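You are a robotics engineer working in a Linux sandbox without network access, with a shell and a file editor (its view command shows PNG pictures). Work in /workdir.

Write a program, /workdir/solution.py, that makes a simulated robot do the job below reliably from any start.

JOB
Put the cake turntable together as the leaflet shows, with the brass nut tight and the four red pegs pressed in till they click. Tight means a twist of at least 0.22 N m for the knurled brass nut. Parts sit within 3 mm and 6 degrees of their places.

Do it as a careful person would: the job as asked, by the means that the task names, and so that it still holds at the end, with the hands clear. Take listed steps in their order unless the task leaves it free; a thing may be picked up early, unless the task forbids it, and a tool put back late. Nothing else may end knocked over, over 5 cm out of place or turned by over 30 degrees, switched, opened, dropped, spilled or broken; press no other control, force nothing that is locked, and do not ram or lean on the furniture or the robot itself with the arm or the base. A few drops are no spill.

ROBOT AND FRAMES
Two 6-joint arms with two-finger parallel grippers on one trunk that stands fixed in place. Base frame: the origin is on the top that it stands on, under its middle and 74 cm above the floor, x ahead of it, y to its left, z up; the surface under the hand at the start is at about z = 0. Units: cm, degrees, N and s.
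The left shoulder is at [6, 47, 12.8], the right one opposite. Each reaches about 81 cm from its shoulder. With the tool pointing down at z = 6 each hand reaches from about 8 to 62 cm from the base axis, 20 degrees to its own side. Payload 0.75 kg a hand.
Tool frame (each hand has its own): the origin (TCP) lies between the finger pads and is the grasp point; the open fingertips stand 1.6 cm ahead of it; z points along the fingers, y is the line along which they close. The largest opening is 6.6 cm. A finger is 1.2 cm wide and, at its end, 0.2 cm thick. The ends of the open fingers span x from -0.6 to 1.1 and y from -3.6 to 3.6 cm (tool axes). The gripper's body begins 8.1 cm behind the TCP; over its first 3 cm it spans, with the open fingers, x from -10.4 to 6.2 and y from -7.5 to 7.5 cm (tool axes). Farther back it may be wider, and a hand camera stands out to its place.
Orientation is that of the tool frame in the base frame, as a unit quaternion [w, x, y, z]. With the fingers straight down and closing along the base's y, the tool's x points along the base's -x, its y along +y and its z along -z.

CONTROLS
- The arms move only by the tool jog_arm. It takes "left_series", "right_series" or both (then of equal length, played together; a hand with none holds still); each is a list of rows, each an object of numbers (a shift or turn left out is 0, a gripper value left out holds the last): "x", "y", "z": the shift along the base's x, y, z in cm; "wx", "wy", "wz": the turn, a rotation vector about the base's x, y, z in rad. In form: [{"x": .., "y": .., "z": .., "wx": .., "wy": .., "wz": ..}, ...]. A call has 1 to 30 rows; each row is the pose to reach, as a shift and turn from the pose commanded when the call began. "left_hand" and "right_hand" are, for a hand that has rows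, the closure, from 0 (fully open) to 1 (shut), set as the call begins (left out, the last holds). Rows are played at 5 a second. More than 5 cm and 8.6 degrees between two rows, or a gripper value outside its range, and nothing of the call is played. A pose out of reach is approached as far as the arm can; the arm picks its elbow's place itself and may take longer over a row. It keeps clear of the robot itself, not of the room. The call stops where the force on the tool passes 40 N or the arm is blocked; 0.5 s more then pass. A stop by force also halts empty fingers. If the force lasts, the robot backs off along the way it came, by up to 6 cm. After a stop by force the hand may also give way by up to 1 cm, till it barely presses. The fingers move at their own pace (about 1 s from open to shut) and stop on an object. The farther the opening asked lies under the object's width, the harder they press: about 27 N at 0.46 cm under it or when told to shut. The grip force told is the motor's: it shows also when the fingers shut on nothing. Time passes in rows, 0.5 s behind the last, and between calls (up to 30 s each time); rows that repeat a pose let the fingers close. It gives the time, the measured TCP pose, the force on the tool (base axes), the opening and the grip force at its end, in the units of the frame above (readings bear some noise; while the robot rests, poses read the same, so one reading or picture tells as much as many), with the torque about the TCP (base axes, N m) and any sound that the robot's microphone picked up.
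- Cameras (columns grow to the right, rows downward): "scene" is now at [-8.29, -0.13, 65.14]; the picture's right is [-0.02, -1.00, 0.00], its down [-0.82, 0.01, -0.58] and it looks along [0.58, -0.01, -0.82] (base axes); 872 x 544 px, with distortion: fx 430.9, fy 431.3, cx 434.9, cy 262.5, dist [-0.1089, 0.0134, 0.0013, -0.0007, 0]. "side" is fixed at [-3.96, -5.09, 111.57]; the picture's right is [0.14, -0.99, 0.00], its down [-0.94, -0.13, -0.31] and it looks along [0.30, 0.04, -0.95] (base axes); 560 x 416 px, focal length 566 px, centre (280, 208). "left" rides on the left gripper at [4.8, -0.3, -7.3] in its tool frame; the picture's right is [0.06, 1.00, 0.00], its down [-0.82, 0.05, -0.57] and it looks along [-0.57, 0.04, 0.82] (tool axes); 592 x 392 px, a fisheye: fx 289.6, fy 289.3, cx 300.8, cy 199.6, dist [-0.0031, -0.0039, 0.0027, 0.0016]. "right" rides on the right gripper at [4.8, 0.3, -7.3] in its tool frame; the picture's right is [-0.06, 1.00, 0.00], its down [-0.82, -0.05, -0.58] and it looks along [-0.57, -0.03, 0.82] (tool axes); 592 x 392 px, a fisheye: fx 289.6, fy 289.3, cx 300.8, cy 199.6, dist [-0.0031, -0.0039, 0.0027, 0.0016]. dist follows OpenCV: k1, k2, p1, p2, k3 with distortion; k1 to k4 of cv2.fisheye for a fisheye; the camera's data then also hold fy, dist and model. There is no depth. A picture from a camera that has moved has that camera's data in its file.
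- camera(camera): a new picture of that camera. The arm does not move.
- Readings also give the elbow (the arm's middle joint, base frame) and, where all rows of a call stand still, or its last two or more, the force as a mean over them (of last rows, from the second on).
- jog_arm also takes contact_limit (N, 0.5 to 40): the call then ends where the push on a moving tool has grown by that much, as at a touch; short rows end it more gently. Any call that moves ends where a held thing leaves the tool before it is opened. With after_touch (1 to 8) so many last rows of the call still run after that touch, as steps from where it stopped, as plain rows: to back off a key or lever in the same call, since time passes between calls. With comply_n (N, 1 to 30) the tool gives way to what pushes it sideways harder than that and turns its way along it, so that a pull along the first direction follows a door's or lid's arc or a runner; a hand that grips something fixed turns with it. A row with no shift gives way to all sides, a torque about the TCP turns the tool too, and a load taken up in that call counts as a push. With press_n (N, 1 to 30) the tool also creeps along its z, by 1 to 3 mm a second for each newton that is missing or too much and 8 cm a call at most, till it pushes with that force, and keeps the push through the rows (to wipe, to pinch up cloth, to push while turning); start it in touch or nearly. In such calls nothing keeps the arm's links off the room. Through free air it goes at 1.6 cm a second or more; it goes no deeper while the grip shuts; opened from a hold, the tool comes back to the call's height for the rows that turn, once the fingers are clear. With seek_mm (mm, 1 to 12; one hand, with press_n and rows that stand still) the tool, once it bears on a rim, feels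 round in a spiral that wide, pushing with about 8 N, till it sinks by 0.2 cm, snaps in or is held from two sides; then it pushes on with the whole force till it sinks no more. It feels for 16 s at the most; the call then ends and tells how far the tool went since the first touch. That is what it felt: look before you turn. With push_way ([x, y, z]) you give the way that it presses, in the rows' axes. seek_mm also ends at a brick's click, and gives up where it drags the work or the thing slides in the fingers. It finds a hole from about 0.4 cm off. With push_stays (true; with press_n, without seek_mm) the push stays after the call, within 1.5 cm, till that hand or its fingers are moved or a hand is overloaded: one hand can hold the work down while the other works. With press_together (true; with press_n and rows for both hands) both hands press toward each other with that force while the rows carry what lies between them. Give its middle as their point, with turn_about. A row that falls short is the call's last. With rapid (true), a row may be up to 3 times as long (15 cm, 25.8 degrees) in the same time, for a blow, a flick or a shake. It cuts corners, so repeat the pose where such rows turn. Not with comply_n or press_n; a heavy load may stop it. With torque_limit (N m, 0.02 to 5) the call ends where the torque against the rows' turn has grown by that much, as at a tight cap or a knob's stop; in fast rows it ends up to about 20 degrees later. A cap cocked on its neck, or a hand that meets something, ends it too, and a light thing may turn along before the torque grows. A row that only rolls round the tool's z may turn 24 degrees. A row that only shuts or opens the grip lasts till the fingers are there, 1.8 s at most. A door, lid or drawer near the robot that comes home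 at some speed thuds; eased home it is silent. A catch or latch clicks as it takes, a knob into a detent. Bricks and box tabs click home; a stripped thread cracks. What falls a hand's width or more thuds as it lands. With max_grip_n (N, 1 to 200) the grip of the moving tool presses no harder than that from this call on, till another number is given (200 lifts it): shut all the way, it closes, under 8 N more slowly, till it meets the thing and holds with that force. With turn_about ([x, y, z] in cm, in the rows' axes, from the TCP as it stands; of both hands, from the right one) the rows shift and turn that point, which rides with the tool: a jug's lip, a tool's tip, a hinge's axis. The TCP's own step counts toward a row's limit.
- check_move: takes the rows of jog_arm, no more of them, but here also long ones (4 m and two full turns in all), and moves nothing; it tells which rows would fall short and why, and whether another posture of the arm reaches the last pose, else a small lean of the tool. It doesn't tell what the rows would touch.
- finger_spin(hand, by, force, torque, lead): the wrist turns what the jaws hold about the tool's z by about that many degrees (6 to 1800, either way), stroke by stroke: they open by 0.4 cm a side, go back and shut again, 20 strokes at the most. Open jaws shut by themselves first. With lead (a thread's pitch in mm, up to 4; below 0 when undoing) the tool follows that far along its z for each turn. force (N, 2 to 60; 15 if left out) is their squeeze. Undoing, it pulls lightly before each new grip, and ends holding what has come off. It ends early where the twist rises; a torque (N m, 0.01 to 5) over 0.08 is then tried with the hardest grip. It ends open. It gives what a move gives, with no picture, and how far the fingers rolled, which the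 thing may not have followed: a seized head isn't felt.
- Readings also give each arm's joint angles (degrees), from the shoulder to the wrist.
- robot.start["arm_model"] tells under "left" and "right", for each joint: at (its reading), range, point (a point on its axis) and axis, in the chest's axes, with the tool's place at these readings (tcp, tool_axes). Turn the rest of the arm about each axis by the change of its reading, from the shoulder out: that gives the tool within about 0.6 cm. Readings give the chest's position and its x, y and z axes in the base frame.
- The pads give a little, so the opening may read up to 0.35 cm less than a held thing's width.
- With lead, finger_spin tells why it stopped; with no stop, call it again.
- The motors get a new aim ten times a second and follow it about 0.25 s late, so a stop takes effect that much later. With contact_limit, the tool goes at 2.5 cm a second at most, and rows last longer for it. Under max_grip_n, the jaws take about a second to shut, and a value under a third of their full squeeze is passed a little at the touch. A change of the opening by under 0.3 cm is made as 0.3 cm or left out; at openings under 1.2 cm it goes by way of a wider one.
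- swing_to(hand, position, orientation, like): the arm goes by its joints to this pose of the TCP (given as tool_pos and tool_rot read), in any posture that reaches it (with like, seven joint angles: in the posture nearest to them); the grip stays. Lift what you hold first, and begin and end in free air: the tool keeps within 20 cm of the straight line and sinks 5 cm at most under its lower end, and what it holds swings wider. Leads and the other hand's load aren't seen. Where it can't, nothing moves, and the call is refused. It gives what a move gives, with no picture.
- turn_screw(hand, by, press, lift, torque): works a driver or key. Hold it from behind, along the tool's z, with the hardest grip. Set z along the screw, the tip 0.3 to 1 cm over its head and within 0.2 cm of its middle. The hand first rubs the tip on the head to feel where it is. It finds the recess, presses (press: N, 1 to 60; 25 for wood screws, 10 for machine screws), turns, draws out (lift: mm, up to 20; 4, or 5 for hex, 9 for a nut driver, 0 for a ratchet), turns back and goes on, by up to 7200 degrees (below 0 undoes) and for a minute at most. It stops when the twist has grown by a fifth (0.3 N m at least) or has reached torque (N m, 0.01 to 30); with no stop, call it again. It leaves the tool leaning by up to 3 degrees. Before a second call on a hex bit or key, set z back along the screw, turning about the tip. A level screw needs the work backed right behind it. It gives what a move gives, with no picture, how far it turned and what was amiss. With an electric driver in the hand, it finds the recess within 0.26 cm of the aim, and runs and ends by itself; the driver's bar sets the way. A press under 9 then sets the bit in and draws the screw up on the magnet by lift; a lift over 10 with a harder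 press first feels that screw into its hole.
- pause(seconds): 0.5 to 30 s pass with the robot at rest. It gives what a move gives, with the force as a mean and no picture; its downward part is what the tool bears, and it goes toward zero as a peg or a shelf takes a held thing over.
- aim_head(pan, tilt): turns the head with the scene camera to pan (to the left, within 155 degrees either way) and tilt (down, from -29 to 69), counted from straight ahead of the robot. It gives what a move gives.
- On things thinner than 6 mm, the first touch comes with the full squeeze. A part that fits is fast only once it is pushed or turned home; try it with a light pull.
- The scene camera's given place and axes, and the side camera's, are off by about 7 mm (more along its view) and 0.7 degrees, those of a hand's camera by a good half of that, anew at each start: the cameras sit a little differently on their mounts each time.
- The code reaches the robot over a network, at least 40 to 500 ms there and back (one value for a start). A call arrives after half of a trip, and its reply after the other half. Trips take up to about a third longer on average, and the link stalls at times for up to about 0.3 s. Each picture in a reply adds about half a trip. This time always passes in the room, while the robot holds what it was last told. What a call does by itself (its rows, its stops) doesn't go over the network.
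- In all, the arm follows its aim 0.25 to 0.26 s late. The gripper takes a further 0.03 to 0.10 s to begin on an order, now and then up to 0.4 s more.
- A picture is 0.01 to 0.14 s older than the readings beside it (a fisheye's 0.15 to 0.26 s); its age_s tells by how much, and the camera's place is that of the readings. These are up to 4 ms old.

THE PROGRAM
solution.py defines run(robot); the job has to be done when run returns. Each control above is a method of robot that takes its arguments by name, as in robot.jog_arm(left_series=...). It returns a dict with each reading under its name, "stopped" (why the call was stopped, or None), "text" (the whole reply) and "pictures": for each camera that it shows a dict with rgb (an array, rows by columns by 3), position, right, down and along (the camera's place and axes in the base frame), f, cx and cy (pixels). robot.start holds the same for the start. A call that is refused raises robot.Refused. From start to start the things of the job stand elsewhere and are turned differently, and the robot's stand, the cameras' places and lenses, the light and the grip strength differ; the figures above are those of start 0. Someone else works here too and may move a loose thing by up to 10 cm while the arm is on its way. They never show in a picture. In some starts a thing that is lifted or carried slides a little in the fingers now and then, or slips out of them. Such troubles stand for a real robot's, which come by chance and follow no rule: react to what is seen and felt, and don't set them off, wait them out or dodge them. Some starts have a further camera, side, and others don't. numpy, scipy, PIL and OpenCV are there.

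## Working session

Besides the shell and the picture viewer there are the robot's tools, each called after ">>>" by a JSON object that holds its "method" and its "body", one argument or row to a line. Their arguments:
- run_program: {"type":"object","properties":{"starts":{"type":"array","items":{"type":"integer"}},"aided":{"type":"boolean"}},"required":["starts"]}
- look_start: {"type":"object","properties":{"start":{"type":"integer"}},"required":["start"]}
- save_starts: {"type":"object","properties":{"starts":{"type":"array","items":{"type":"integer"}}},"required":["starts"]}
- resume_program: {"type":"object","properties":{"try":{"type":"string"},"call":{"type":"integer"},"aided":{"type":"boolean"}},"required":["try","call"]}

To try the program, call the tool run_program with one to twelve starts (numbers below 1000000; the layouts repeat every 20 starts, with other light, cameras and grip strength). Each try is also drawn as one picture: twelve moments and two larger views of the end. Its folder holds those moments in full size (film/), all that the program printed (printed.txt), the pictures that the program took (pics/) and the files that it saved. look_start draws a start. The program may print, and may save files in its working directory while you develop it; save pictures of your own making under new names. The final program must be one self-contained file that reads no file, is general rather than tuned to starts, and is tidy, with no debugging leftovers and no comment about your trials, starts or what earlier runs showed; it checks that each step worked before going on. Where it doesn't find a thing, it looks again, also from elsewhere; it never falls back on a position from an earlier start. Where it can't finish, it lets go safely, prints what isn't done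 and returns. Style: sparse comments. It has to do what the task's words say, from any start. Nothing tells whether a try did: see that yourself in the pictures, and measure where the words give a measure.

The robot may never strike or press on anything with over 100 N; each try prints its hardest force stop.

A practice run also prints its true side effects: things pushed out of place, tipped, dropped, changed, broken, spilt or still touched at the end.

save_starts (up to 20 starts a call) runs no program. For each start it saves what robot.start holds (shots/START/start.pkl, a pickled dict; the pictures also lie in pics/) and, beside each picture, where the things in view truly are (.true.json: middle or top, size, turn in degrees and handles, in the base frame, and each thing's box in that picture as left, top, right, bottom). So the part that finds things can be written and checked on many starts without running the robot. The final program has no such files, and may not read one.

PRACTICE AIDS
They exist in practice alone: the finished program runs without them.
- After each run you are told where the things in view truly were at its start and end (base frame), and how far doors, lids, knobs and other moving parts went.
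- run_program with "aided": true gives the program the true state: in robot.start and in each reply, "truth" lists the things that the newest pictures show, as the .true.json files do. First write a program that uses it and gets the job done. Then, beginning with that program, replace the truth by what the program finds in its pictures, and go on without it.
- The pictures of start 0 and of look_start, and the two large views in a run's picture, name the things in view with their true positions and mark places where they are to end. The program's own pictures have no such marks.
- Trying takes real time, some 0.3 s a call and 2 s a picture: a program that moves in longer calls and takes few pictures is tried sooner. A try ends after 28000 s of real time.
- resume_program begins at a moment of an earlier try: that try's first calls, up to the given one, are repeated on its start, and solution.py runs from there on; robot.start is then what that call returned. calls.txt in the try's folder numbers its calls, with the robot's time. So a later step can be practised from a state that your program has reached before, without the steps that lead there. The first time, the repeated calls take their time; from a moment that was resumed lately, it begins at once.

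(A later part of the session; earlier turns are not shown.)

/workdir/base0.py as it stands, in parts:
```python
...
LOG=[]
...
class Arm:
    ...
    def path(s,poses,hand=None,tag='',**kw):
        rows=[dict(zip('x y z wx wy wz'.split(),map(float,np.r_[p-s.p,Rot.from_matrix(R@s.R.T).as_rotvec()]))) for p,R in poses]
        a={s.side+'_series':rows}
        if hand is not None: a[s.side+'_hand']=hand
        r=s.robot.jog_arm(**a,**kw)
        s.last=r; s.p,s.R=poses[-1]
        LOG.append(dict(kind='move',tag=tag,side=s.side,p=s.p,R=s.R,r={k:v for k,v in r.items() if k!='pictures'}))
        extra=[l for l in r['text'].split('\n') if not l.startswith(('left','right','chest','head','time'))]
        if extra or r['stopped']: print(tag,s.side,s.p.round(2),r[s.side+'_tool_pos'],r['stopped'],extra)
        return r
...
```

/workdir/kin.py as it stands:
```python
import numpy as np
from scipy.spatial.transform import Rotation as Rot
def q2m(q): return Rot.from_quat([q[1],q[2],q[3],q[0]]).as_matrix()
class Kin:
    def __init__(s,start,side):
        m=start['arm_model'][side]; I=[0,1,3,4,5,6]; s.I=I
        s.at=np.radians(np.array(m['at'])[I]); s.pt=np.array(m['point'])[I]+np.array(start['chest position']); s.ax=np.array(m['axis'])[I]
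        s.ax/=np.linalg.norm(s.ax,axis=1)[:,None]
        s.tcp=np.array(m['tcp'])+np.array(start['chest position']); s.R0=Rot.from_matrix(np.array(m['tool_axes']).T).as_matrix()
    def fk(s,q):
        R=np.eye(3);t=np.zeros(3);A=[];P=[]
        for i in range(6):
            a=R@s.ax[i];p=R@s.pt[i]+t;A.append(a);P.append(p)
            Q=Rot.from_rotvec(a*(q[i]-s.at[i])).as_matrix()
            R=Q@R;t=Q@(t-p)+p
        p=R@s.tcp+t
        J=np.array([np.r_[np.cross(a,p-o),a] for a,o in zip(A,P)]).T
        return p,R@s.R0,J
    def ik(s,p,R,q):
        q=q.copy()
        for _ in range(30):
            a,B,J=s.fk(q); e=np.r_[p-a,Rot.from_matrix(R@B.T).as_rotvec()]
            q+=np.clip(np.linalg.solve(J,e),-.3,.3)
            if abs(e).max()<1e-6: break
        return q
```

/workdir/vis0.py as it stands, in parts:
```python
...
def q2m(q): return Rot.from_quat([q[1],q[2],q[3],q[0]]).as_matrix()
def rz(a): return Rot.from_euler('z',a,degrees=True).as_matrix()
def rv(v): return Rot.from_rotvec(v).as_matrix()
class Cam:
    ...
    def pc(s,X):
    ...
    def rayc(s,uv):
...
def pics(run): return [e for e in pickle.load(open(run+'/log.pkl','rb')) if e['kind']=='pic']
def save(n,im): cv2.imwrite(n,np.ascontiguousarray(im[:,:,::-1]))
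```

View /workdir/m1.png

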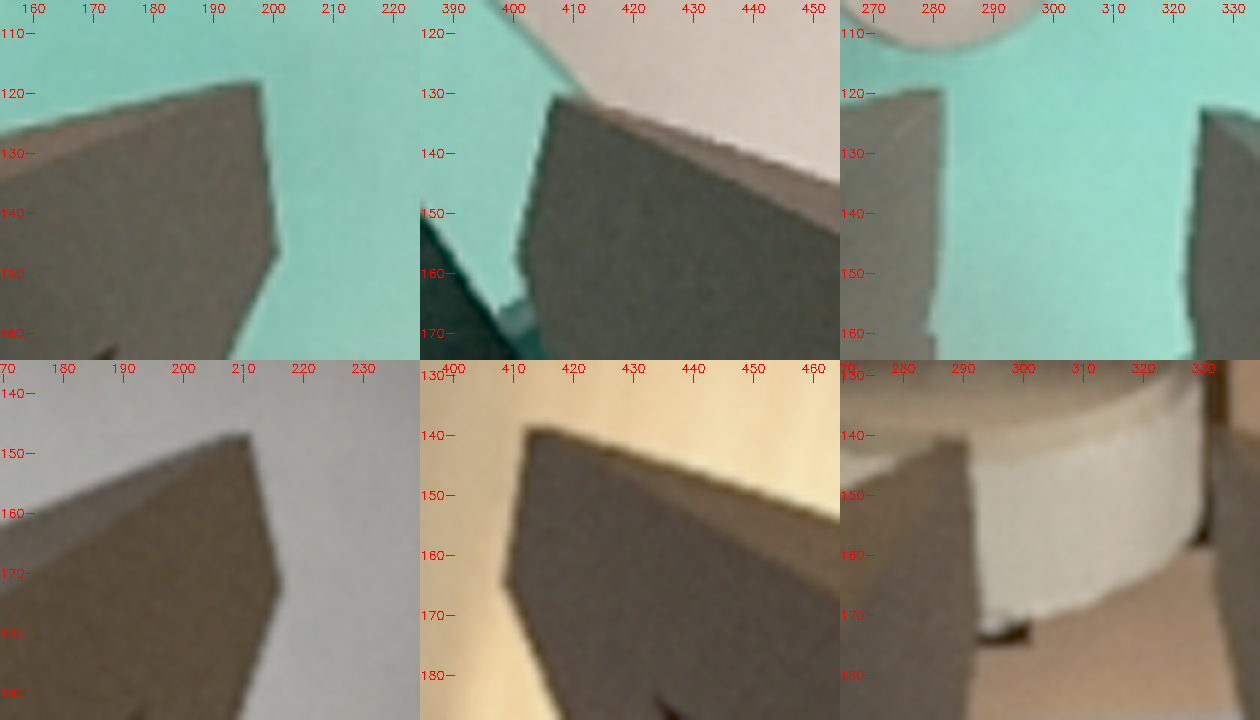

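```bash
cd /workdir; python3 - <<'E'
from vis0 import *
P=pics('runs/003_start3')
obs={'left':(6,[[(198,118),(407,130.3),(282,119.2),(324.6,122.2)],[(201,146.5),(400.5,157.5),(281.2,149),(322,151)]]),
'right':(21,[[(210.8,146.7),(412,138.5),(290.8,140.2),None],[(216.5,173),(408,165),(292.5,168),(331.5,166.5)]])}
for s,(i,cs) in obs.items():
    e=P[i];c=Cam(e['pic']);R=q2m(e['r'][s+'_tool_rot']);Rc=R.T@c.R;oc=R.T@(c.o-e['r'][s+'_tool_pos'])
    for pts in cs:
        def f(x):
            return np.concatenate([c.pc((x[:3]+[0,y,0]-oc)@Rc)-p for y,p in zip([-3.3-x[3],3.3+x[3],-.66-x[3],.66+x[3]],pts) if p])
        r=least_squares(f,[0,0,1.6,0]);print(s,r.x,r.fun)
E
```

```text
left [ 1.87  0.06  1.1  -0.02] [-0.2  -0.   -0.18 -0.2   0.16  0.35  0.19 -0.16]
left [ 0.87  0.07  1.12 -0.01] [-0.08 -0.06 -0.07 -0.08  0.07 -0.06  0.06  0.2 ]
right [1.16 0.35 1.28 0.  ] [ 0.04  0.46 -0.   -1.21  0.04  0.72]
right [ 0.17  0.33  1.25 -0.02] [-0.25  0.39 -0.31 -1.02  0.28  0.51  0.26  0.09]
```

```bash
cd /workdir; cat >> vis0.py <<'E'

def sample(img,uv):
    sh=uv.shape[:-1]; u=uv.reshape(sh[0],-1,2).astype(np.float32)
    return cv2.remap(img,u[...,0],u[...,1],cv2.INTER_LINEAR,borderMode=cv2.BORDER_REPLICATE).reshape(sh+img.shape[2:])
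def profile(img,uv,n,reach):
    s=np.arange(-reach-1,reach+1.01,.5); t=np.stack([-n[:,1],n[:,0]],1)
    g=uv[:,None]+s[None,:,None]*n[:,None]
    p=sum(sample(img,g+k*t[:,None]) for k in (-1,0,1))/3
    return s[2:-2],p[:,:-4],p[:,4:]
def fit(cam,model,x0,sig,reaches=(10,6,4,2.5,2),score=None,mask=None,show=None,thr=.06):
    """model(x)->P,N(3D outward normals or tangents) in camera frame"""
    img=cv2.GaussianBlur(cam.img,(0,0),.6)
    x=np.array(x0,float);sig=np.array(sig,float);x0=x.copy()
    for reach in reaches:
        P,T=model(x); uv=cam.pc(P); t=cam.pc(P+.01*T)-uv; t/=np.linalg.norm(t,axis=1,keepdims=True)+1e-12
        n=np.stack([t[:,1],-t[:,0]],1)
        ok=(uv[:,0]>3)&(uv[:,1]>3)&(uv[:,0]<img.shape[1]-4)&(uv[:,1]<img.shape[0]-4)
        if mask is not None: ok&=sample(mask.astype(np.float32),uv[:,None])[:,0]<.1
        s,a,b=profile(img,uv,n,reach)
        g=np.linalg.norm(b-a,axis=-1)/(np.linalg.norm(a+b,axis=-1)/2+30) if score is None else score(a,b)
        k=np.clip(np.argmax(np.minimum(g,.5)*(1-.4*(s/reach)**2)+.2*g,1),1,len(s)-2);i=np.arange(len(k))
        e=np.linalg.norm(b-a,axis=-1)
        for _ in range(2): k=np.clip(k+np.argmax(np.stack([e[i,k-1],e[i,k],e[i,k+1]],1),1)-1,1,len(s)-2)
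        l,m,r=e[i,k-1],e[i,k],e[i,k+1]; d=s[k]+.5*np.clip(.5*(l-r)/np.minimum(l-2*m+r,-1e-6),-1,1)
        ok&=g[i,k]>thr; tgt=uv+d[:,None]*n
        f=lambda y:((cam.pc(model(y)[0])-tgt)*n).sum(1)[ok]
        for it in range(3):
            r=f(x); J=np.stack([(f(x+1e-4*e)-r)/1e-4 for e in np.eye(len(x))],1)
            w=1/(1+(r/(.25*reach))**2)**2
            H=J.T@(J*w[:,None])+np.diag(1/sig**2)
            x=x-np.linalg.solve(H,J.T@(w*r)+(x-x0)/sig**2)
    r=f(x)
    if show is not None:
        k=show.shape[1]/img.shape[1]
        for p in cam.pc(model(x)[0]): cv2.circle(show,tuple(((p+.5)*k).astype(int)),1,(255,0,255),-1)
    return x,dict(n=int(ok.sum()),good=int((abs(r)<1).sum()),med=float(np.median(abs(r))) if len(r) else 9,cov=np.linalg.inv(H))
def circle(r,z,n,c=(0,0)):
    a=np.arange(n)*2*np.pi/n
    return np.stack([c[0]+r*np.cos(a),c[1]+r*np.sin(a),z+0*a],1),np.stack([-np.sin(a),np.cos(a),0*a],1)
def seg(a,b,n):
    a,b=np.array(a,float),np.array(b,float);t=(np.arange(n)+.5)/n
    return a+t[:,None]*(b-a),np.tile((b-a)/np.linalg.norm(b-a),(n,1))
def cat(l): return np.vstack([a for a,b in l]),np.vstack([b for a,b in l])
def around(PT,n): return cat([(PT[0]@rz(360/n*k).T,PT[1]@rz(360/n*k).T) for k in range(n)])
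def mount(e):
    s=e['side'];c=Cam(e['pic']);R=q2m(e['r'][s+'_tool_rot']);return c,R.T@c.R,R.T@(c.o-e['r'][s+'_tool_pos'])
E
python3 - <<'E'
from vis0 import *
P=pics('runs/003_start3')
def fing(h,xa,zt,k1,t0,dy,dx):
    l=[]
    for sg in (1,-1):
        m=np.array([1,sg,1])
        l+=[seg(m*[xa-.05,h,zt],m*[xa-.95,h,zt],10),seg(m*[xa-1,h,zt-.05],m*[xa-1-3*k1,h,zt-3],16),seg(m*[xa+.2*dx,h+t0+.2*dy,zt-.2],m*[xa+2*dx,h+t0+2*dy,zt-2],16)]
    return cat(l)
# fit the shape jointly over openings: collect per-image edges with shared params
for idx,x0 in (([6,7,8,9,10],[1.87,.06,1.1]),([21,22,23,24,25],[1.16,.35,1.28])):
    import vis0
    shape=np.array([.2,.15,.3,.2])
    out=[]
    for i in idx:
        c,Rc,oc=mount(P[i]);h=P[i]['r'][P[i]['side']+'_opening']/2
        def model(x):
            A,T=fing(h,x[0],x[2],*x[3:]);return (A+[0,x[1],0]-oc)@Rc,T@Rc
        sh=cv2.resize(c.rgb,None,fx=2,fy=2)
        x,q=fit(c,model,list(x0)+list(shape),[.02,.02,.02,1,1,1,1],reaches=(25,15,8,4,2,2),show=sh,score=lambda a,b:np.abs((a-b).sum(-1))/(np.minimum(a.sum(-1),b.sum(-1))+60))
        print(h,x.round(3).tolist(),q['n'],q['good'],round(q['med'],2)); shape=x[3:]
E
```

```text
3.3 [1.863, 0.055, 1.11, 0.209, 0.128, 0.112, 0.258] 84 81 0.17
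3.3 [1.863, 0.054, 1.108, 0.221, -0.018, 0.0, 0.282] 84 69 0.16
2.3 [1.864, 0.058, 1.102, 0.161, 0.062, 0.189, 0.254] 84 66 0.1
1.3 [1.869, 0.062, 1.098, 0.057, -0.198, 0.059, 0.309] 72 58 0.24
0.65 [1.872, 0.059, 1.102, -0.047, 0.23, -0.098, 0.368] 72 63 0.3
3.3 [1.157, 0.346, 1.281, 0.221, 0.212, 0.362, 0.228] 84 56 0.43
3.3 [1.155, 0.347, 1.282, 0.228, -0.426, 0.523, 0.172] 82 50 0.75
2.3 [1.156, 0.346, 1.281, 0.168, -0.323, 0.83, 0.089] 82 54 0.42
1.3 [1.158, 0.357, 1.28, 0.055, -0.236, 1.033, -0.025] 82 53 0.37
0.65 [1.16, 0.356, 1.28, -0.08, -0.175, 1.102, -0.09] 82 63 0.35
```

```bash
cd /workdir; python3 - <<'E'
from vis0 import *
P=pics('runs/003_start3')
# hand-picked silhouette points via dark threshold along columns / rows
data=[]
for idx,d in (([6,7,8,9,10,11],[1.87,.06,1.1]),([21,22,23,24,25,26],[1.16,.35,1.28])):
    for i in idx:
        c,Rc,oc=mount(P[i]);h=P[i]['r'][P[i]['side']+'_opening']/2
        data.append((i,c,Rc,oc-np.array(d),h))
def lines(x,h):
    kx,ky,t0,x0,dx,dy=x;l=[]
    for sg in (1,-1):
        m=np.array([1,sg,1])
        l+=[seg(m*[-1-.1*kx,h+.1*ky,-.1],m*[-1-4*kx,h+4*ky,-4],16),seg(m*[x0+.2*dx,h+t0+.2*dy,-.2],m*[x0+2.5*dx,h+t0+2.5*dy,-2.5],16)]
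    return cat(l)
x=np.array([.3,.035,.15,0,.25,.35])
for reach in (25,18,12,8,5,3,2):
    O=[]
    for i,c,Rc,oc,h in data:
        A,T=lines(x,h);uv=c.pc((A-oc)@Rc);t=c.pc((A+.01*T-oc)@Rc)-uv;t/=np.linalg.norm(t,axis=1)[:,None];n=np.c_[t[:,1],-t[:,0]]
        sg=np.repeat([1,-1,-1,1],16); n=n*sg[:,None]
        s,a,b=profile(c.img,uv,n,reach);g=(b-a).sum(-1)/(a.sum(-1)+60)*(a.max(-1)<110)
        if reach==25 and i==6: print(g.max(1).reshape(4,16).mean(1),(-g).max(1).reshape(4,16).mean(1))
        g=np.abs((b-a).sum(-1))/(np.minimum(a.sum(-1),b.sum(-1))+60)*(np.minimum(a.max(-1),b.max(-1))<100)*(1-.3*(s/reach)**2)
        k=g.argmax(1); e=abs((b-a).sum(-1))*(abs(s[None]-s[k][:,None])<1.6); dd=(e**3*s).sum(1)/(e**3).sum(1)
        O.append((uv+dd[:,None]*n,n,g.max(1)>.3))
    def f(x): return np.concatenate([((c.pc((lines(x,h)[0]-oc)@Rc)-u)*n).sum(1)*ok for (i,c,Rc,oc,h),(u,n,ok) in zip(data,O) if h>.1])
    r=least_squares(f,x,loss='cauchy',f_scale=reach/4);x=r.x
print(x.round(3).tolist(),np.median(abs(r.fun)),(abs(r.fun)<1).mean())
ims=[]
for i,c,Rc,oc,h in [data[k] for k in (0,3,4,6,8,10)]:
    im=(255*(c.rgb/255.)**.6).astype(np.uint8)
    for p in c.pc((lines(x,h)[0]-oc)@Rc): cv2.circle(im,tuple(np.round(p).astype(int)),1,(255,0,255),-1)
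    ims.append(im[90:330])
save('m1.png',np.vstack([np.hstack(ims[:3]),np.hstack(ims[3:])]))
E
```

```text
[1.1  0.05 0.13 0.25] [0.44 0.37 0.44 0.26]
[0.382, 0.095, -0.333, 0.071, 0.211, 0.397] 0.5147149028699554 0.721875
```

View /workdir/m1.png

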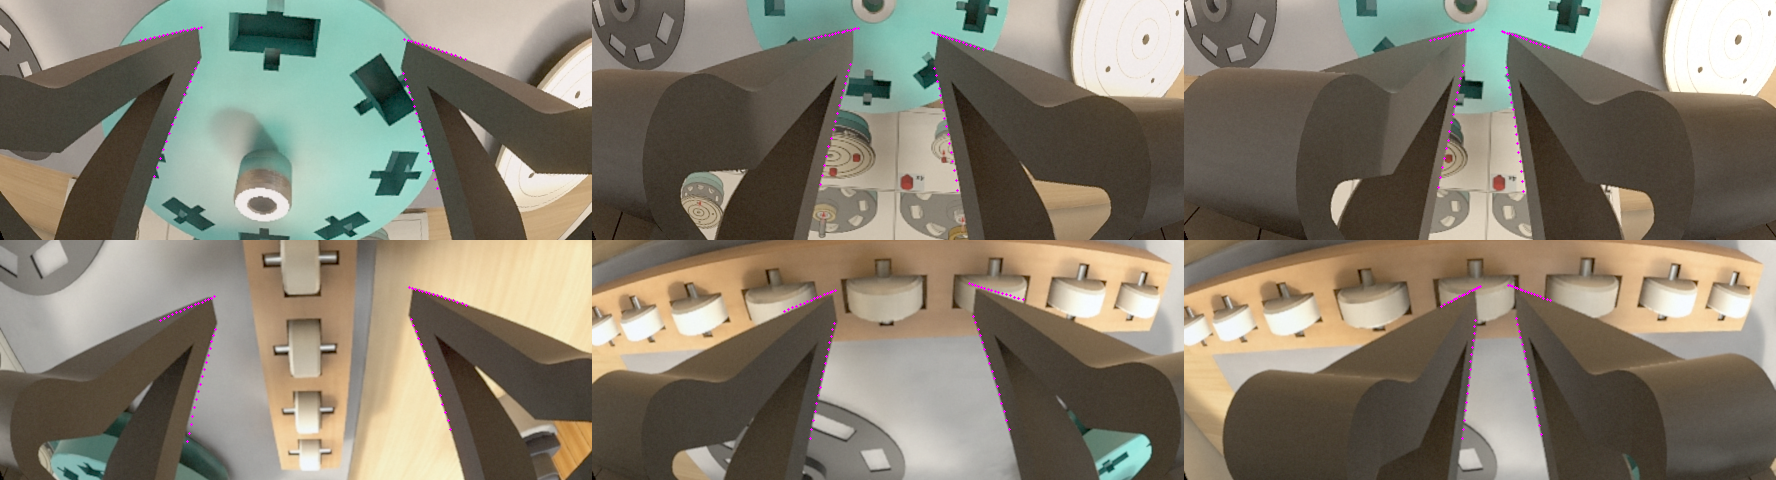

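```bash
cd /workdir; python3 - <<'E'
from vis0 import *
P=pics('runs/003_start3')
data={}
for idx,d in (([6,7,8,9,10,11],[1.87,.06,1.1]),([21,22,23,24,25,26],[1.16,.35,1.28])):
    for i in idx:
        c,Rc,oc=mount(P[i]);h=P[i]['r'][P[i]['side']+'_opening']/2
        data[i]=(c,Rc,oc-np.array(d),h)
pts=[(6,-1,194.5,118.2),(6,-1,155,127.2),(6,1,410.5,131),(6,1,454,144.5),(10,-1,278,119.3),(10,-1,265,122),(10,1,328,122.5),(10,1,335,124.5),(21,-1,207.5,146.7),(21,-1,170,162),(21,1,416,138.5),(21,1,464,154),(25,-1,287,140.5),(25,-1,270,149)]
def f(x):
    o=[]
    for i,sg,u,v in pts:
        c,Rc,oc,h=data[i];r=Rc@c.rayc([u,v]);a=np.array([0,sg*(h+x[0]),0]);d=np.array([x[1],sg*x[2],-1]);n=np.cross(a-oc,d);o.append(290*r@n/np.linalg.norm(n))
    return o
r=least_squares(f,[.13,.3,.3]);print(r.x,r.fun)
def lines(x,h):
    kx,ky,t0,dx,dy=x;l=[];x0=0
    for sg in (1,-1):
        m=np.array([1,sg,1])
        l+=[seg(m*[-1-.1*kx,h+.1*ky,-.1],m*[-1-3*kx,h+3*ky,-3],16),seg(m*[x0+.2*dx,h+t0+.2*dy,-.2],m*[x0+2.5*dx,h+t0+2.5*dy,-2.5],16)]
    return cat(l)
x=np.r_[.38,.095,r.x]
for reach in (5,3,2,2):
    O=[]
    for c,Rc,oc,h in data.values():
        A,T=lines(x,h);uv=c.pc((A-oc)@Rc);t=c.pc((A+.01*T-oc)@Rc)-uv;t/=np.linalg.norm(t,axis=1)[:,None];n=np.c_[t[:,1],-t[:,0]]
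        s,a,b=profile(c.img,uv,n,reach)
        g=np.abs((b-a).sum(-1))/(np.minimum(a.sum(-1),b.sum(-1))+60)*(1-.3*(s/reach)**2)
        k=g.argmax(1); e=abs((b-a).sum(-1))*(abs(s[None]-s[k][:,None])<1.6); dd=(e**3*s).sum(1)/(e**3).sum(1)
        O.append((uv+dd[:,None]*n,n,g.max(1)>.3))
    def f(x): return np.concatenate([((c.pc((lines(x,h)[0]-oc)@Rc)-u)*n).sum(1)[ok] for (c,Rc,oc,h),(u,n,ok) in zip(data.values(),O) if h>.1])
    r=least_squares(f,x,loss='cauchy',f_scale=reach/4);x=r.x
print(x.round(3).tolist(),np.median(abs(r.fun)),(abs(r.fun)<1).mean(),len(r.fun))
# back-project knuckle outline for a mask: where in the tool frame (plane z) the top outline lies
for i,ps in ((10,[(215,133),(190,157),(0,160),(400,148),(420,172),(591,178)]),(6,[(60,152),(0,150),(520,168),(591,170)]),(25,[(215,178),(60,190),(400,168),(560,165)]),(21,[(100,192),(0,212),(520,172),(591,178)])):
    c,Rc,oc,h=data[i]
    print(i,[np.round(np.degrees(np.arctan2(r[0],r[2])),1) for r in c.rayc(ps)@Rc.T], oc)
E
```

```text
[0.05 0.25 0.23] [-0.01 -1.21  0.19  0.26  0.91  2.01 -0.56 -1.1   1.27  1.93  0.4   0.78 -2.61 -1.28]
[0.394, 0.095, 0.048, 0.25, 0.184] 0.6292225286474951 0.6600719424460432 556
10 [np.float64(-22.4), np.float64(-27.4), np.float64(-27.5), np.float64(-23.3), np.float64(-27.9), np.float64(-23.3)] [ 2.92 -0.24 -8.27]
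6 [np.float64(-25.9), np.float64(-24.3), np.float64(-24.1), np.float64(-20.6)] [ 2.9  -0.25 -8.29]
25 [np.float64(-29.7), np.float64(-29.2), np.float64(-29.5), np.float64(-29.0)] [ 3.51 -0.09 -8.49]
21 [np.float64(-30.8), np.float64(-34.3), np.float64(-31.0), np.float64(-32.9)] [ 3.63 -0.14 -8.42]
```

```bash
cd /workdir; python3 - <<'E'
from vis0 import *
P=pics('runs/003_start3')
data=[]
for k,idx in enumerate(([6,7,8,9,10],[21,22,23,24,25])):
    for i in idx:
        c,Rc,oc=mount(P[i]);h=P[i]['r'][P[i]['side']+'_opening']/2
        data.append((c,Rc,oc,{3.3:3.3,2.3:2.31,1.3:1.32,.65:.66}[h],k))
def lines(x,h):
    kx,ky,t0,dx,dy,w,dh,x0=x[:8];l=[];h=h+dh
    for sg in (1,-1):
        m=np.array([1,sg,1])
        l+=[seg(m*[-w-.1*kx,h+.1*ky,-.1],m*[-w-3*kx,h+3*ky,-3],16),seg(m*[x0+.2*dx,h+t0+.2*dy,-.2],m*[x0+2.5*dx,h+t0+2.5*dy,-2.5],16),seg(m*[-.08,h,0],m*[.08-w,h,0],16)]
    return cat(l)
def pr(x,d,eps=0):
    c,Rc,oc,h,k=d;A,T=lines(x,h);e=x[8+6*k:14+6*k]
    return c.pc(((A+eps*T)@rv(e[3:]).T+e[:3]-oc)@Rc)
x=np.r_[.39,.095,.1,.25,.2,1,0,0,1.87,.06,1.1,0,0,0,1.16,.35,1.28,0,0,0]
for reach in (6,5,4,3,3,2,2):
    O=[]
    for d in data:
        c=d[0];uv=pr(x,d);t=pr(x,d,.01)-uv;t/=np.linalg.norm(t,axis=1)[:,None];n=np.c_[t[:,1],-t[:,0]]
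        s,a,b=profile(c.img,uv,n,reach)
        g=np.abs((b-a).sum(-1))/(np.minimum(a.sum(-1),b.sum(-1))+60)*(1-.3*(s/reach)**2)
        k=g.argmax(1); e=abs((b-a).sum(-1))*(abs(s[None]-s[k][:,None])<1.6); dd=(e**3*s).sum(1)/(e**3).sum(1)
        O.append((uv+dd[:,None]*n,n,g.max(1)>.3))
    def f(x): return np.concatenate([((pr(x,d)-u)*n).sum(1)[ok] for d,(u,n,ok) in zip(data,O)]+[x[[11,12,13,17,18,19]]/.03,[x[7]*10]])
    r=least_squares(f,x,loss='cauchy',f_scale=reach/4);x=r.x
print(x.round(3).tolist(),np.median(abs(r.fun)),(abs(r.fun)<1).mean(),len(r.fun))
print(np.degrees(x[11:14]),np.degrees(x[17:20]))
for d,(u,n,ok) in zip(data,O): print(np.median(((pr(x,d)-u)*n).sum(1).reshape(6,16),1))
E
```

```text
[0.371, 0.106, 0.268, 0.201, 0.442, 0.966, -0.029, -0.0, 1.832, 0.077, 1.114, 0.002, 0.0, 0.001, 1.028, 0.388, 1.148, -0.011, 0.004, 0.003] 0.2010925618865969 0.9488888888888889 900
[0.13 0.02 0.04] [-0.61  0.26  0.18]
[ 0.04 -0.32  0.14  0.49  0.21  0.51]
[ 0.1   0.21 -0.14 -0.12 -0.62  0.03]
[ 0.14  0.22 -0.17 -0.39 -0.36 -0.17]
[ 0.09 -0.03 -0.14 -0.53  0.12 -0.43]
[-0.01 -0.28 -0.01  0.09  0.63  0.36]
[-0.23 -1.99  1.68  1.97 -0.77  0.53]
[ 0.    0.06 -0.02  0.25 -0.1  -0.18]
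[ 0.07 -0.07  0.11  0.24  0.09 -0.29]
[-0.02  0.03 -0.03 -0.3  -0.42 -0.54]
[-0.09 -0.09  1.67  0.33 -0.28  0.23]
```

```bash
cd /workdir; python3 - <<'E'
from vis0 import *
P=pics('runs/003_start3')
def smount(st,s):
    c=Cam(st['pictures'][s]);R=q2m(st[s+'_tool_rot']);return c,R.T@c.R,R.T@(c.o-st[s+'_tool_pos'])
st=pickle.load(open('shots/3/start.pkl','rb'))
data=[]
for k,idx in enumerate(([6,7,8,9,10],[21,22,23,24,25])):
    _,Rc,oc=smount(st,['left','right'][k]);print(oc,Rc.round(4).tolist())
    for i in idx:
        c=Cam(P[i]['pic']);h=P[i]['r'][P[i]['side']+'_opening']/2
        data.append((c,Rc,oc,{3.3:3.3,2.3:2.31,1.3:1.32,.65:.66}[h],k))
def lines(x,h):
    kx,ky,t0,dx,dy,w,dh,x0=x[:8];l=[];h=h+dh
    for sg in (1,-1):
        m=np.array([1,sg,1])
        l+=[seg(m*[-w-.1*kx,h+.1*ky,-.1],m*[-w-3*kx,h+3*ky,-3],16),seg(m*[x0+.2*dx,h+t0+.2*dy,-.2],m*[x0+2.5*dx,h+t0+2.5*dy,-2.5],16),seg(m*[-.08,h,0],m*[.08-w,h,0],16)]
    return cat(l)
def pr(x,d,eps=0):
    c,Rc,oc,h,k=d;A,T=lines(x,h);e=x[8+6*k:14+6*k]
    return c.pc(((A+eps*T)@rv(e[3:]).T+e[:3]-oc)@Rc)
x=np.r_[0.371, 0.106, 0.268, 0.201, 0.442, 0.966, -0.029,0,1.87,.06,1.1,0,0,0,1.16,.35,1.2,0,0,0]
for reach in (6,5,4,3,3,2,2):
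    O=[]
    for d in data:
        c=d[0];uv=pr(x,d);t=pr(x,d,.01)-uv;t/=np.linalg.norm(t,axis=1)[:,None];n=np.c_[t[:,1],-t[:,0]]
        s,a,b=profile(c.img,uv,n,reach)
        g=np.abs((b-a).sum(-1))/(np.minimum(a.sum(-1),b.sum(-1))+60)*(1-.3*(s/reach)**2)
        k=g.argmax(1); e=abs((b-a).sum(-1))*(abs(s[None]-s[k][:,None])<1.6); dd=(e**3*s).sum(1)/(e**3).sum(1)
        O.append((uv+dd[:,None]*n,n,g.max(1)>.3))
    def f(x): return np.concatenate([((pr(x,d)-u)*n).sum(1)[ok] for d,(u,n,ok) in zip(data,O)]+[x[[11,12,13,17,18,19]]/.007,[x[7]*10]])
    r=least_squares(f,x,loss='cauchy',f_scale=reach/4);x=r.x
print(x.round(3).tolist(),np.median(abs(r.fun)),(abs(r.fun)<1).mean(),len(r.fun))
shape=x[:8].copy()
res=[]
for s in range(20):
    st=pickle.load(open(f'shots/{s}/start.pkl','rb'))
    for side in ('left','right'):
        c,Rc,oc=smount(st,side);A,T=lines(shape,3.3)
        sg=np.repeat([1,-1,-1,-1,1,1],16)
        uv0=c.pc((A+[1.2,0,1.5]-oc)@Rc);t=c.pc((A+.01*T+[1.2,0,1.5]-oc)@Rc)-uv0;t/=np.linalg.norm(t,axis=1)[:,None];n=np.c_[t[:,1],-t[:,0]]
        g=np.mgrid[-1.2:1.21:.08,-1.2:1.21:.08,-1:1.01:.2].reshape(3,-1).T+[1.2,0,1.5]
        U=c.pc((A[None,::2]+g[:,None]-oc)@Rc);lum=np.log(cv2.GaussianBlur(c.img,(0,0),1).sum(2)+60)
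        sc=np.minimum(abs(sample(lum,U+2*n[::2])-sample(lum,U-2*n[::2])),.5).mean(1)
        x,q=fit(c,lambda x:((A+x-oc)@Rc,T@Rc),g[sc.argmax()],[1,1,1],reaches=(5,3,2,2),score=lambda a,b:np.abs((a-b).sum(-1))/(np.minimum(a.sum(-1),b.sum(-1))+60))
        res.append(np.r_[x,q['good'],q['med'],oc])
res=np.array(res);print(res[::2].mean(0),res[1::2].mean(0),res.std(0),res.min(0),res.max(0),sep='\n');print(res[6:8])
E
```

```text
[ 4.74 -0.2  -7.19] [[0.0617, -0.8175, -0.5726], [0.9981, 0.0499, 0.0363], [-0.0011, -0.5738, 0.819]]
[ 4.68  0.31 -7.22] [[-0.0591, -0.8168, -0.5739], [0.9983, -0.0482, -0.0342], [0.0003, -0.5749, 0.8182]]
[0.367, 0.104, 0.172, 0.194, 0.457, 0.989, -0.031, 0.0, 1.83, 0.068, 1.106, -0.002, -0.0, -0.002, 1.063, 0.427, 1.139, -0.013, 0.001, 0.003] 0.11859589574315713 0.9785637727759914 933
[ 1.02 -0.06  1.54 86.3   0.17  4.79 -0.31 -7.24]
[ 0.85 -0.01  1.71 83.    0.21  4.78  0.3  -7.23]
[ 0.36  0.2   0.44 10.45  0.07  0.07  0.31  0.04]
[ 0.26 -0.66  0.66 62.    0.08  4.65 -0.41 -7.3 ]
[ 1.83  0.4   2.79 96.    0.38  4.89  0.38 -7.06]
[[ 1.83  0.07  1.1  96.    0.08  4.74 -0.2  -7.19]
 [ 1.06  0.4   1.04 62.    0.26  4.68  0.31 -7.22]]
```

```bash
cd /workdir; cat >> vis0.py <<'E'
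def smount(st,s):
    c=Cam(st['pictures'][s]);R=q2m(st[s+'_tool_rot']);return R.T@c.R,R.T@(c.o-st[s+'_tool_pos'])
def fmask(c,Rc,oc,h):
    "oc: camera in tip frame"
    v,u=np.mgrid[:c.img.shape[0],:c.img.shape[1]];d=c.rayc(np.stack([u,v],-1))@Rc.T
    m=np.zeros(u.shape,bool)
    for sg in (1,-1):
        k=np.array([1,sg,1]);A=k*[.56,h-.08,.04];B=k*[-.5,h-.08,.04]
        ins=k*[0,h+.5,-2]-oc
        def side(p,q):
            n=np.cross(p-oc,q-oc);return (d@n)*np.sign(n@ins)>0
        m|=side(A,A+k*[.22,.457,-1])&side(A,B)&side(B,B+k*[-.367,.104,-1])
        m|=(np.degrees(np.arctan2(d[...,0],d[...,2]))<np.degrees(np.arctan2(.5-oc[0],-oc[2]))-2.5)&side(A+k*[0,1,0],B+k*[0,1,0]+k*[0,1e-3,0])&False
    m|=d[...,2]<np.cos(np.radians(85))
    return m|(c.img.max(2)<8)
def joint(cams,model,x0,sig,reaches,masks=None,thr=.08):
    x=np.array(x0,float);x0=x.copy();sig=np.array(sig)
    for reach in reaches:
        O=[]
        for j,c in enumerate(cams):
            P,T=model(x,j);uv=c.pc(P);t=c.pc(P+.01*T)-uv;t/=np.linalg.norm(t,axis=1)[:,None]+1e-12;n=np.c_[t[:,1],-t[:,0]]
            s,a,b=profile(c.img,uv,n,reach);e=np.linalg.norm(b-a,axis=-1);g=e/(np.linalg.norm(a+b,axis=-1)/2+30)*(1-.4*(s/reach)**2)
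            k=g.argmax(1);e=e*(abs(s[None]-s[k][:,None])<1.6)+1e-6;dd=(e**3*s).sum(1)/(e**3).sum(1)
            ok=(g.max(1)>thr)&(uv.min(1)>3)&(uv[:,0]<c.img.shape[1]-4)&(uv[:,1]<c.img.shape[0]-4)
            if masks: ok&=sample(masks[j].astype(np.float32),uv[:,None])[:,0]<.1
            O.append((uv+dd[:,None]*n,n,ok))
        f=lambda x:np.concatenate([((c.pc(model(x,j)[0])-u)*n).sum(1)[ok] for j,(c,(u,n,ok)) in enumerate(zip(cams,O))]+[.3*(x-x0)/sig])
        r=least_squares(f,x,loss='cauchy',f_scale=reach/5,max_nfev=8);x=r.x
    print('med',np.median(abs(r.fun)).round(2),'good',(abs(r.fun)<1).mean().round(2),len(r.fun))
    return x
def draw(c,P,k=2,g=.7,box=None):
    im=cv2.resize((255*(c.rgb/255.)**g).astype(np.uint8),None,fx=k,fy=k,interpolation=cv2.INTER_CUBIC)
    for p in c.pc(P): cv2.circle(im,tuple(((p+.5)*k).astype(int)),1,(255,0,255),-1)
    return im if box is None else im[box[1]*k:box[3]*k,box[0]*k:box[2]*k]
TIP3={'left':np.array([1.33,.068,1.106]),'right':np.array([.57,.427,1.139])}
E
python3 - <<'E'
from vis0 import *
P=pics('runs/003_start3');st=pickle.load(open('shots/3/start.pkl','rb'))
Rc,oc=smount(st,'left');ot=oc-TIP3['left']
cams=[Cam(P[i]['pic']) for i in range(8)];masks=[fmask(c,Rc,ot,3.3) for c in cams]
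def base(g,post=True):
    rc,a,b,c,d,rp,hp,rb=g
    pk=cat([seg([rc+s*b,t*d,0],[rc+s*b,t*a,0],3) for s in(1,-1) for t in (1,-1)]+[seg([rc-b,t*a,0],[rc+b,t*a,0],4) for t in (1,-1)]+[seg([rc+s*b,t*d,0],[rc+s*c,t*d,0],2) for s in(1,-1) for t in (1,-1)]+[seg([rc+s*c,-d,0],[rc+s*c,d,0],2) for s in (1,-1)])
    return cat([around(pk,8),circle(9.7,0,90)]+([circle(rp,hp,30),circle(rb,hp,20)] if post else []))
g0=np.array([7.45,1.8,.8,1.65,.33,1.3,2.5,.62])
def place(PT,x,c): 
    R=rv(x[3:6]);return (PT[0]@R.T+x[:3]-c.o)@c.R,PT[1]@R.T@c.R
X=[]
for c,m in zip(cams,masks):
    best=None
    teal=(c.img[...,1]-c.img[...,0])/(c.img[...,1]+20)
    for z in (7.3,7.9):
      for dx in (-.6,0,.6):
       for dy in (-.6,0,.6):
        B=base(g0,False)
        x,q=fit(c,lambda x:place(B,x,c),[37.2+dx,3+dy,z,0,0,0],[2,2,2,.1,.1,.1],reaches=(20,14,10,6,4,2),mask=m)
        if best is None or q['good']>best[1]['good']: best=x,q
    X.append(best[0]);print(best[0][:3],np.degrees(best[0][3:]),best[1]['n'],best[1]['good'])
x=joint(cams,lambda x,j:place(base(x[:8]),x[8+6*j:14+6*j],cams[j]),np.r_[g0,np.ravel(X)],np.ones(56),(14,8,5,3,2),masks)
print(x[:8].round(3).tolist())
for j in range(8):
    e=x[8+6*j:14+6*j];R=rv(e[3:]);c=cams[j];tip=c.o-c.R@Rc.T@ot
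    print(e[:3],np.degrees(e[3:]),'tip err',(R.T@(tip-e[:3])+[37.2,3,9.9-x[6]])-tip,P[j]['r']['left_joint angles'])
save('m1.png',np.hstack([draw(cams[j],place(base(x[:8]),x[8+6*j:14+6*j],cams[j])[0],box=(80,0,500,340)) for j in (1,2)]))
E
```

```text
[36.36  2.2   7.44] [-0.53 -2.68 -2.6 ] 230 190
[36.24  1.99  7.64] [-0.65 -2.48 -2.79] 260 225
[36.34  2.96  7.61] [-0.58 -2.64 -2.85] 269 224
[36.99  3.29  7.56] [-0.75 -2.72 -2.85] 253 223
[37.21  3.15  7.63] [-1.01 -2.7  -2.79] 215 174
[35.91  2.32  7.52] [-0.23 -2.87 -2.83] 152 115
[36.2   1.92  7.75] [-0.73 -2.43 -2.88] 244 217
[36.61  2.02  7.31] [-0.64 -2.44 -2.22] 259 222
med 0.12 good 0.94 2263
[7.369, 1.806, 0.827, 1.604, 0.333, 0.693, 2.521, 0.692]
[36.33  2.21  7.52] [-0.58 -2.52 -2.63] tip err [ 1.06  0.66 -0.06] [55.6, 37.0, 0.0, 51.3, 0.0, 91.6, 55.4]
[36.22  2.    7.68] [-0.73 -2.52 -2.81] tip err [ 1.07  0.68 -0.03] [59.5, 33.0, 0.0, 62.0, 0.0, 86.2, 59.2]
[36.34  2.99  7.64] [-0.6  -2.72 -2.83] tip err [ 0.72 -0.1  -0.12] [52.1, 28.8, 0.0, 69.0, 0.8, 83.7, 7.2]
[36.98  3.36  7.64] [-0.68 -2.75 -2.83] tip err [-0.01 -0.42 -0.15] [49.7, 27.7, 0.0, 70.8, 1.1, 83.8, -40.3]
[37.19  3.17  7.67] [-0.9  -2.68 -2.75] tip err [ 0.03 -0.42 -0.06] [58.1, 34.0, 0.0, 62.6, 1.1, 84.7, -32.0]
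[35.88  2.36  7.6 ] [-0.36 -2.61 -2.95] tip err [ 0.99  0.59 -0.14] [50.2, 27.1, 0.0, 75.4, 0.1, 78.6, 49.8]
[36.19  1.92  7.78] [-0.76 -2.49 -2.88] tip err [ 1.06  0.64 -0.04] [61.7, 29.4, 0.0, 69.8, -0.1, 80.7, 61.3]
[36.57  2.03  7.46] [-0.58 -2.59 -2.22] tip err [ 1.12  0.82 -0.03] [54.8, 45.0, 0.0, 24.4, -0.1, 110.5, 54.9]
```

View /workdir/m1.png

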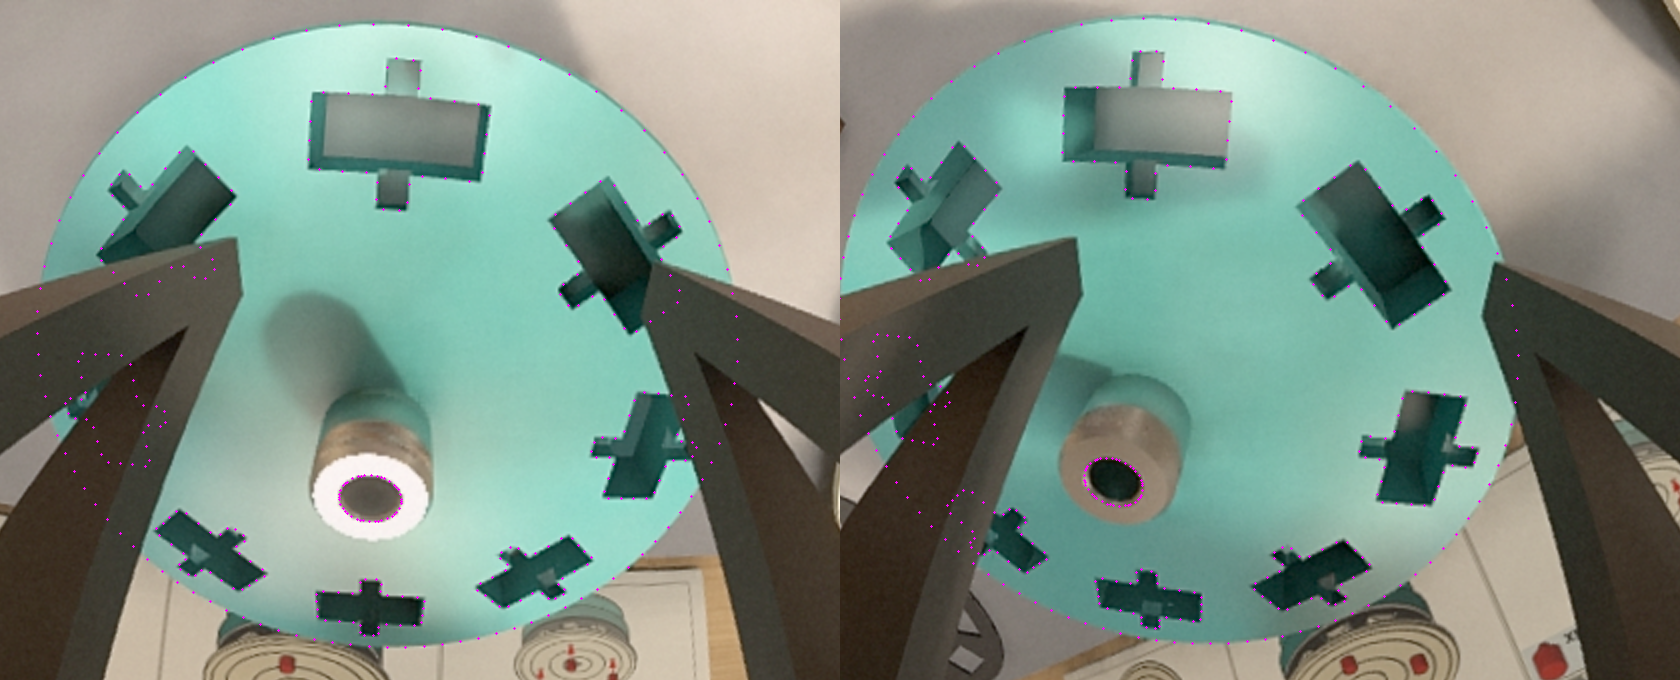

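```bash
cd /workdir
python3 - <<'E'
from vis0 import *
P=pics('runs/003_start3');st=pickle.load(open('shots/3/start.pkl','rb'))
def place(PT,x,c): 
    R=rv(x[3:6]);return (PT[0]@R.T+x[:3]-c.o)@c.R,PT[1]@R.T@c.R
def solve(idx,geo,g0,p0s,gs,base=None,reaches=(10,6,4,3,2)):
    cams=[Cam(P[i]['pic']) for i in idx];X=[];masks=[]
    for i,c,p0 in zip(idx,cams,p0s):
        s=P[i]['side'];Rc,oc=smount(st,s);m=fmask(c,Rc,oc-TIP3[s],3.3);masks.append(m);best=None;B=(base or geo)(g0)
        for dz in (-.5,.3):
          for dx in (-.8,0,.8):
           for dy in (-.8,0,.8):
            x,q=fit(c,lambda x:place(B,x,c),np.array(p0)+[dx,dy,dz,0,0,0],[2,2,2,.1,.1,.1],reaches=(16,10,6,4,2),mask=m)
            if best is None or q['good']>best[1]['good']: best=x,q
        X.append(best[0])
    n=len(g0)
    x=joint(cams,lambda x,j:place(geo(x[:n]),x[n+6*j:n+6+6*j],cams[j]),np.r_[g0,np.ravel(X)],np.r_[gs,np.ones(6*len(idx))],reaches,masks,thr=.05)
    print(x[:n].round(3).tolist())
    for j in range(len(idx)): print(x[n+6*j:n+3+6*j],np.degrees(x[n+3+6*j:n+6+6*j]))
    return [(cams[j],place(geo(x[:n]),x[n+6*j:n+6+6*j],cams[j])[0]) for j in range(len(idx))]
def cover(g,hub=True):
    rc,a,b,rh,hh,rb=g
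    pk=cat([seg([rc+s*b,-a,0],[rc+s*b,a,0],6) for s in(1,-1)]+[seg([rc-b,t*a,0],[rc+b,t*a,0],3) for t in (1,-1)])
    return cat([around(pk,8),circle(9.7,0,90)]+([circle(rh,hh,30),circle(rb,hh,20)] if hub else []))
a=solve([18,19],cover,[7.4,1.5,.85,2.4,1.1,1.45],[[37.4,-27,1.7,0,0,.17]]*2,np.ones(6),lambda g:cover(g,False))
def platter(g):
    r1,r2,r3,r4,rc,rp,rh=g
    return cat([circle(11,0,90),circle(rc,0,16)]+[circle(rh,0,10,(rp*.7071*s,rp*.7071*t)) for s in(1,-1) for t in (1,-1)])
b=solve([16,17],platter,[1,1,1,1,.65,6.4,.42],[[36.4,33,4,0,-.04,-.04],[35,26.6,4,0,-.04,-.03]],np.ones(7))
save('m1.png',np.vstack([np.hstack([draw(c,p,box=(100,0,500,280)) for c,p in a]),np.hstack([draw(b[0][0],b[0][1],g=1.5,box=(100,0,500,280)),draw(b[1][0],b[1][1],g=1.5,box=(30,0,430,280))])]))
E
```

```text
med 0.2 good 0.89 444
[7.284, 1.741, 0.874, 2.533, 1.267, 1.478]
[ 36.99 -27.16   1.87] [-0.34  1.74  9.03]
[ 37.1  -27.11   1.9 ] [-0.37  1.62  8.96]
med 0.11 good 1.0 192
[1.0, 1.0, 1.0, 1.0, 0.664, 6.66, 0.398]
[35.92 32.86  4.2 ] [ 0.65 -2.58 -3.05]
[34.37 26.48  4.19] [ 0.64 -2.36 -2.54]
```

View /workdir/m1.png

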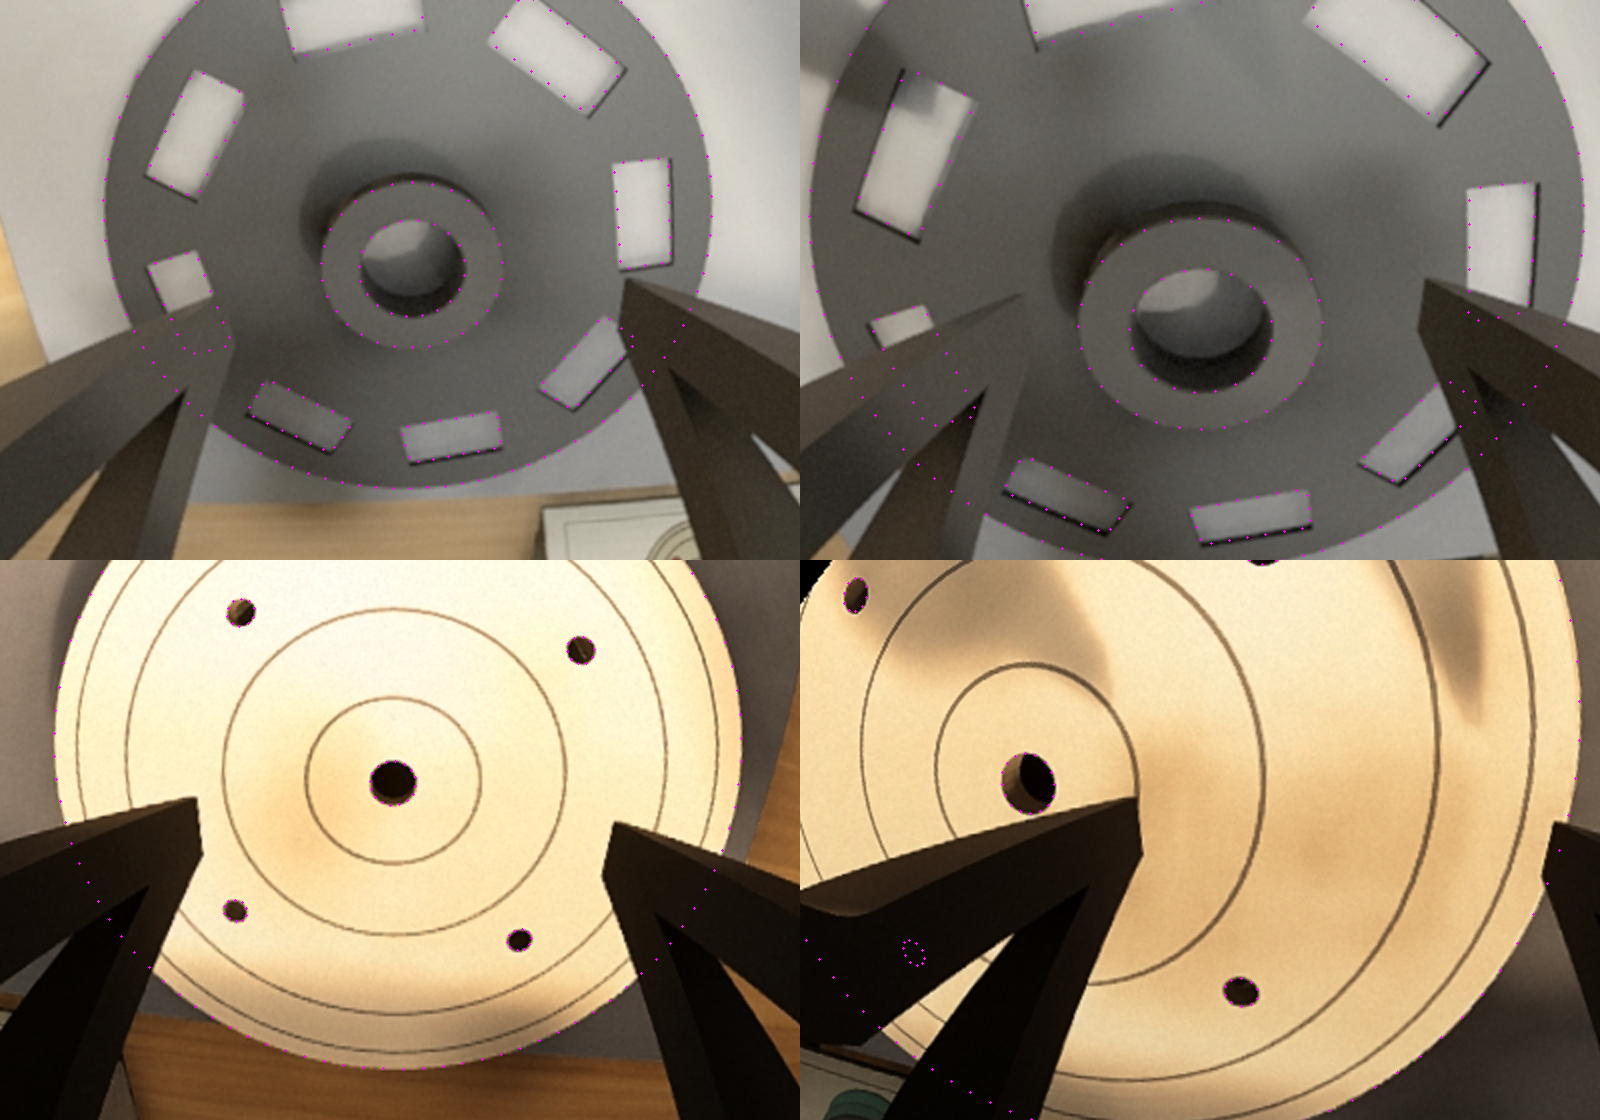

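```bash
cd /workdir; python3 - <<'E'
from vis0 import *
P=pics('runs/003_start3')
def crop(im,x0,y0,w=150,h=110,k=4,g=0.8):
    if isinstance(im,int): im=P[im]['pic']['rgb']
    im=im[y0:y0+h,x0:x0+w]; im=(255*(im/255.)**g).astype(np.uint8)
    return cv2.resize(im,None,fx=k,fy=k,interpolation=cv2.INTER_CUBIC)
nut=cv2.imread('runs/002_start5/pics/028_left.png')[:,:,::-1]
save('m1.png',np.vstack([np.hstack([crop(21,225,50),crop(22,215,85),crop(12,240,70)]),np.hstack([crop(13,240,95),crop(nut,220,120),crop(15,110,0,g=1.3)])]))
E
```

```text
(no output)
```

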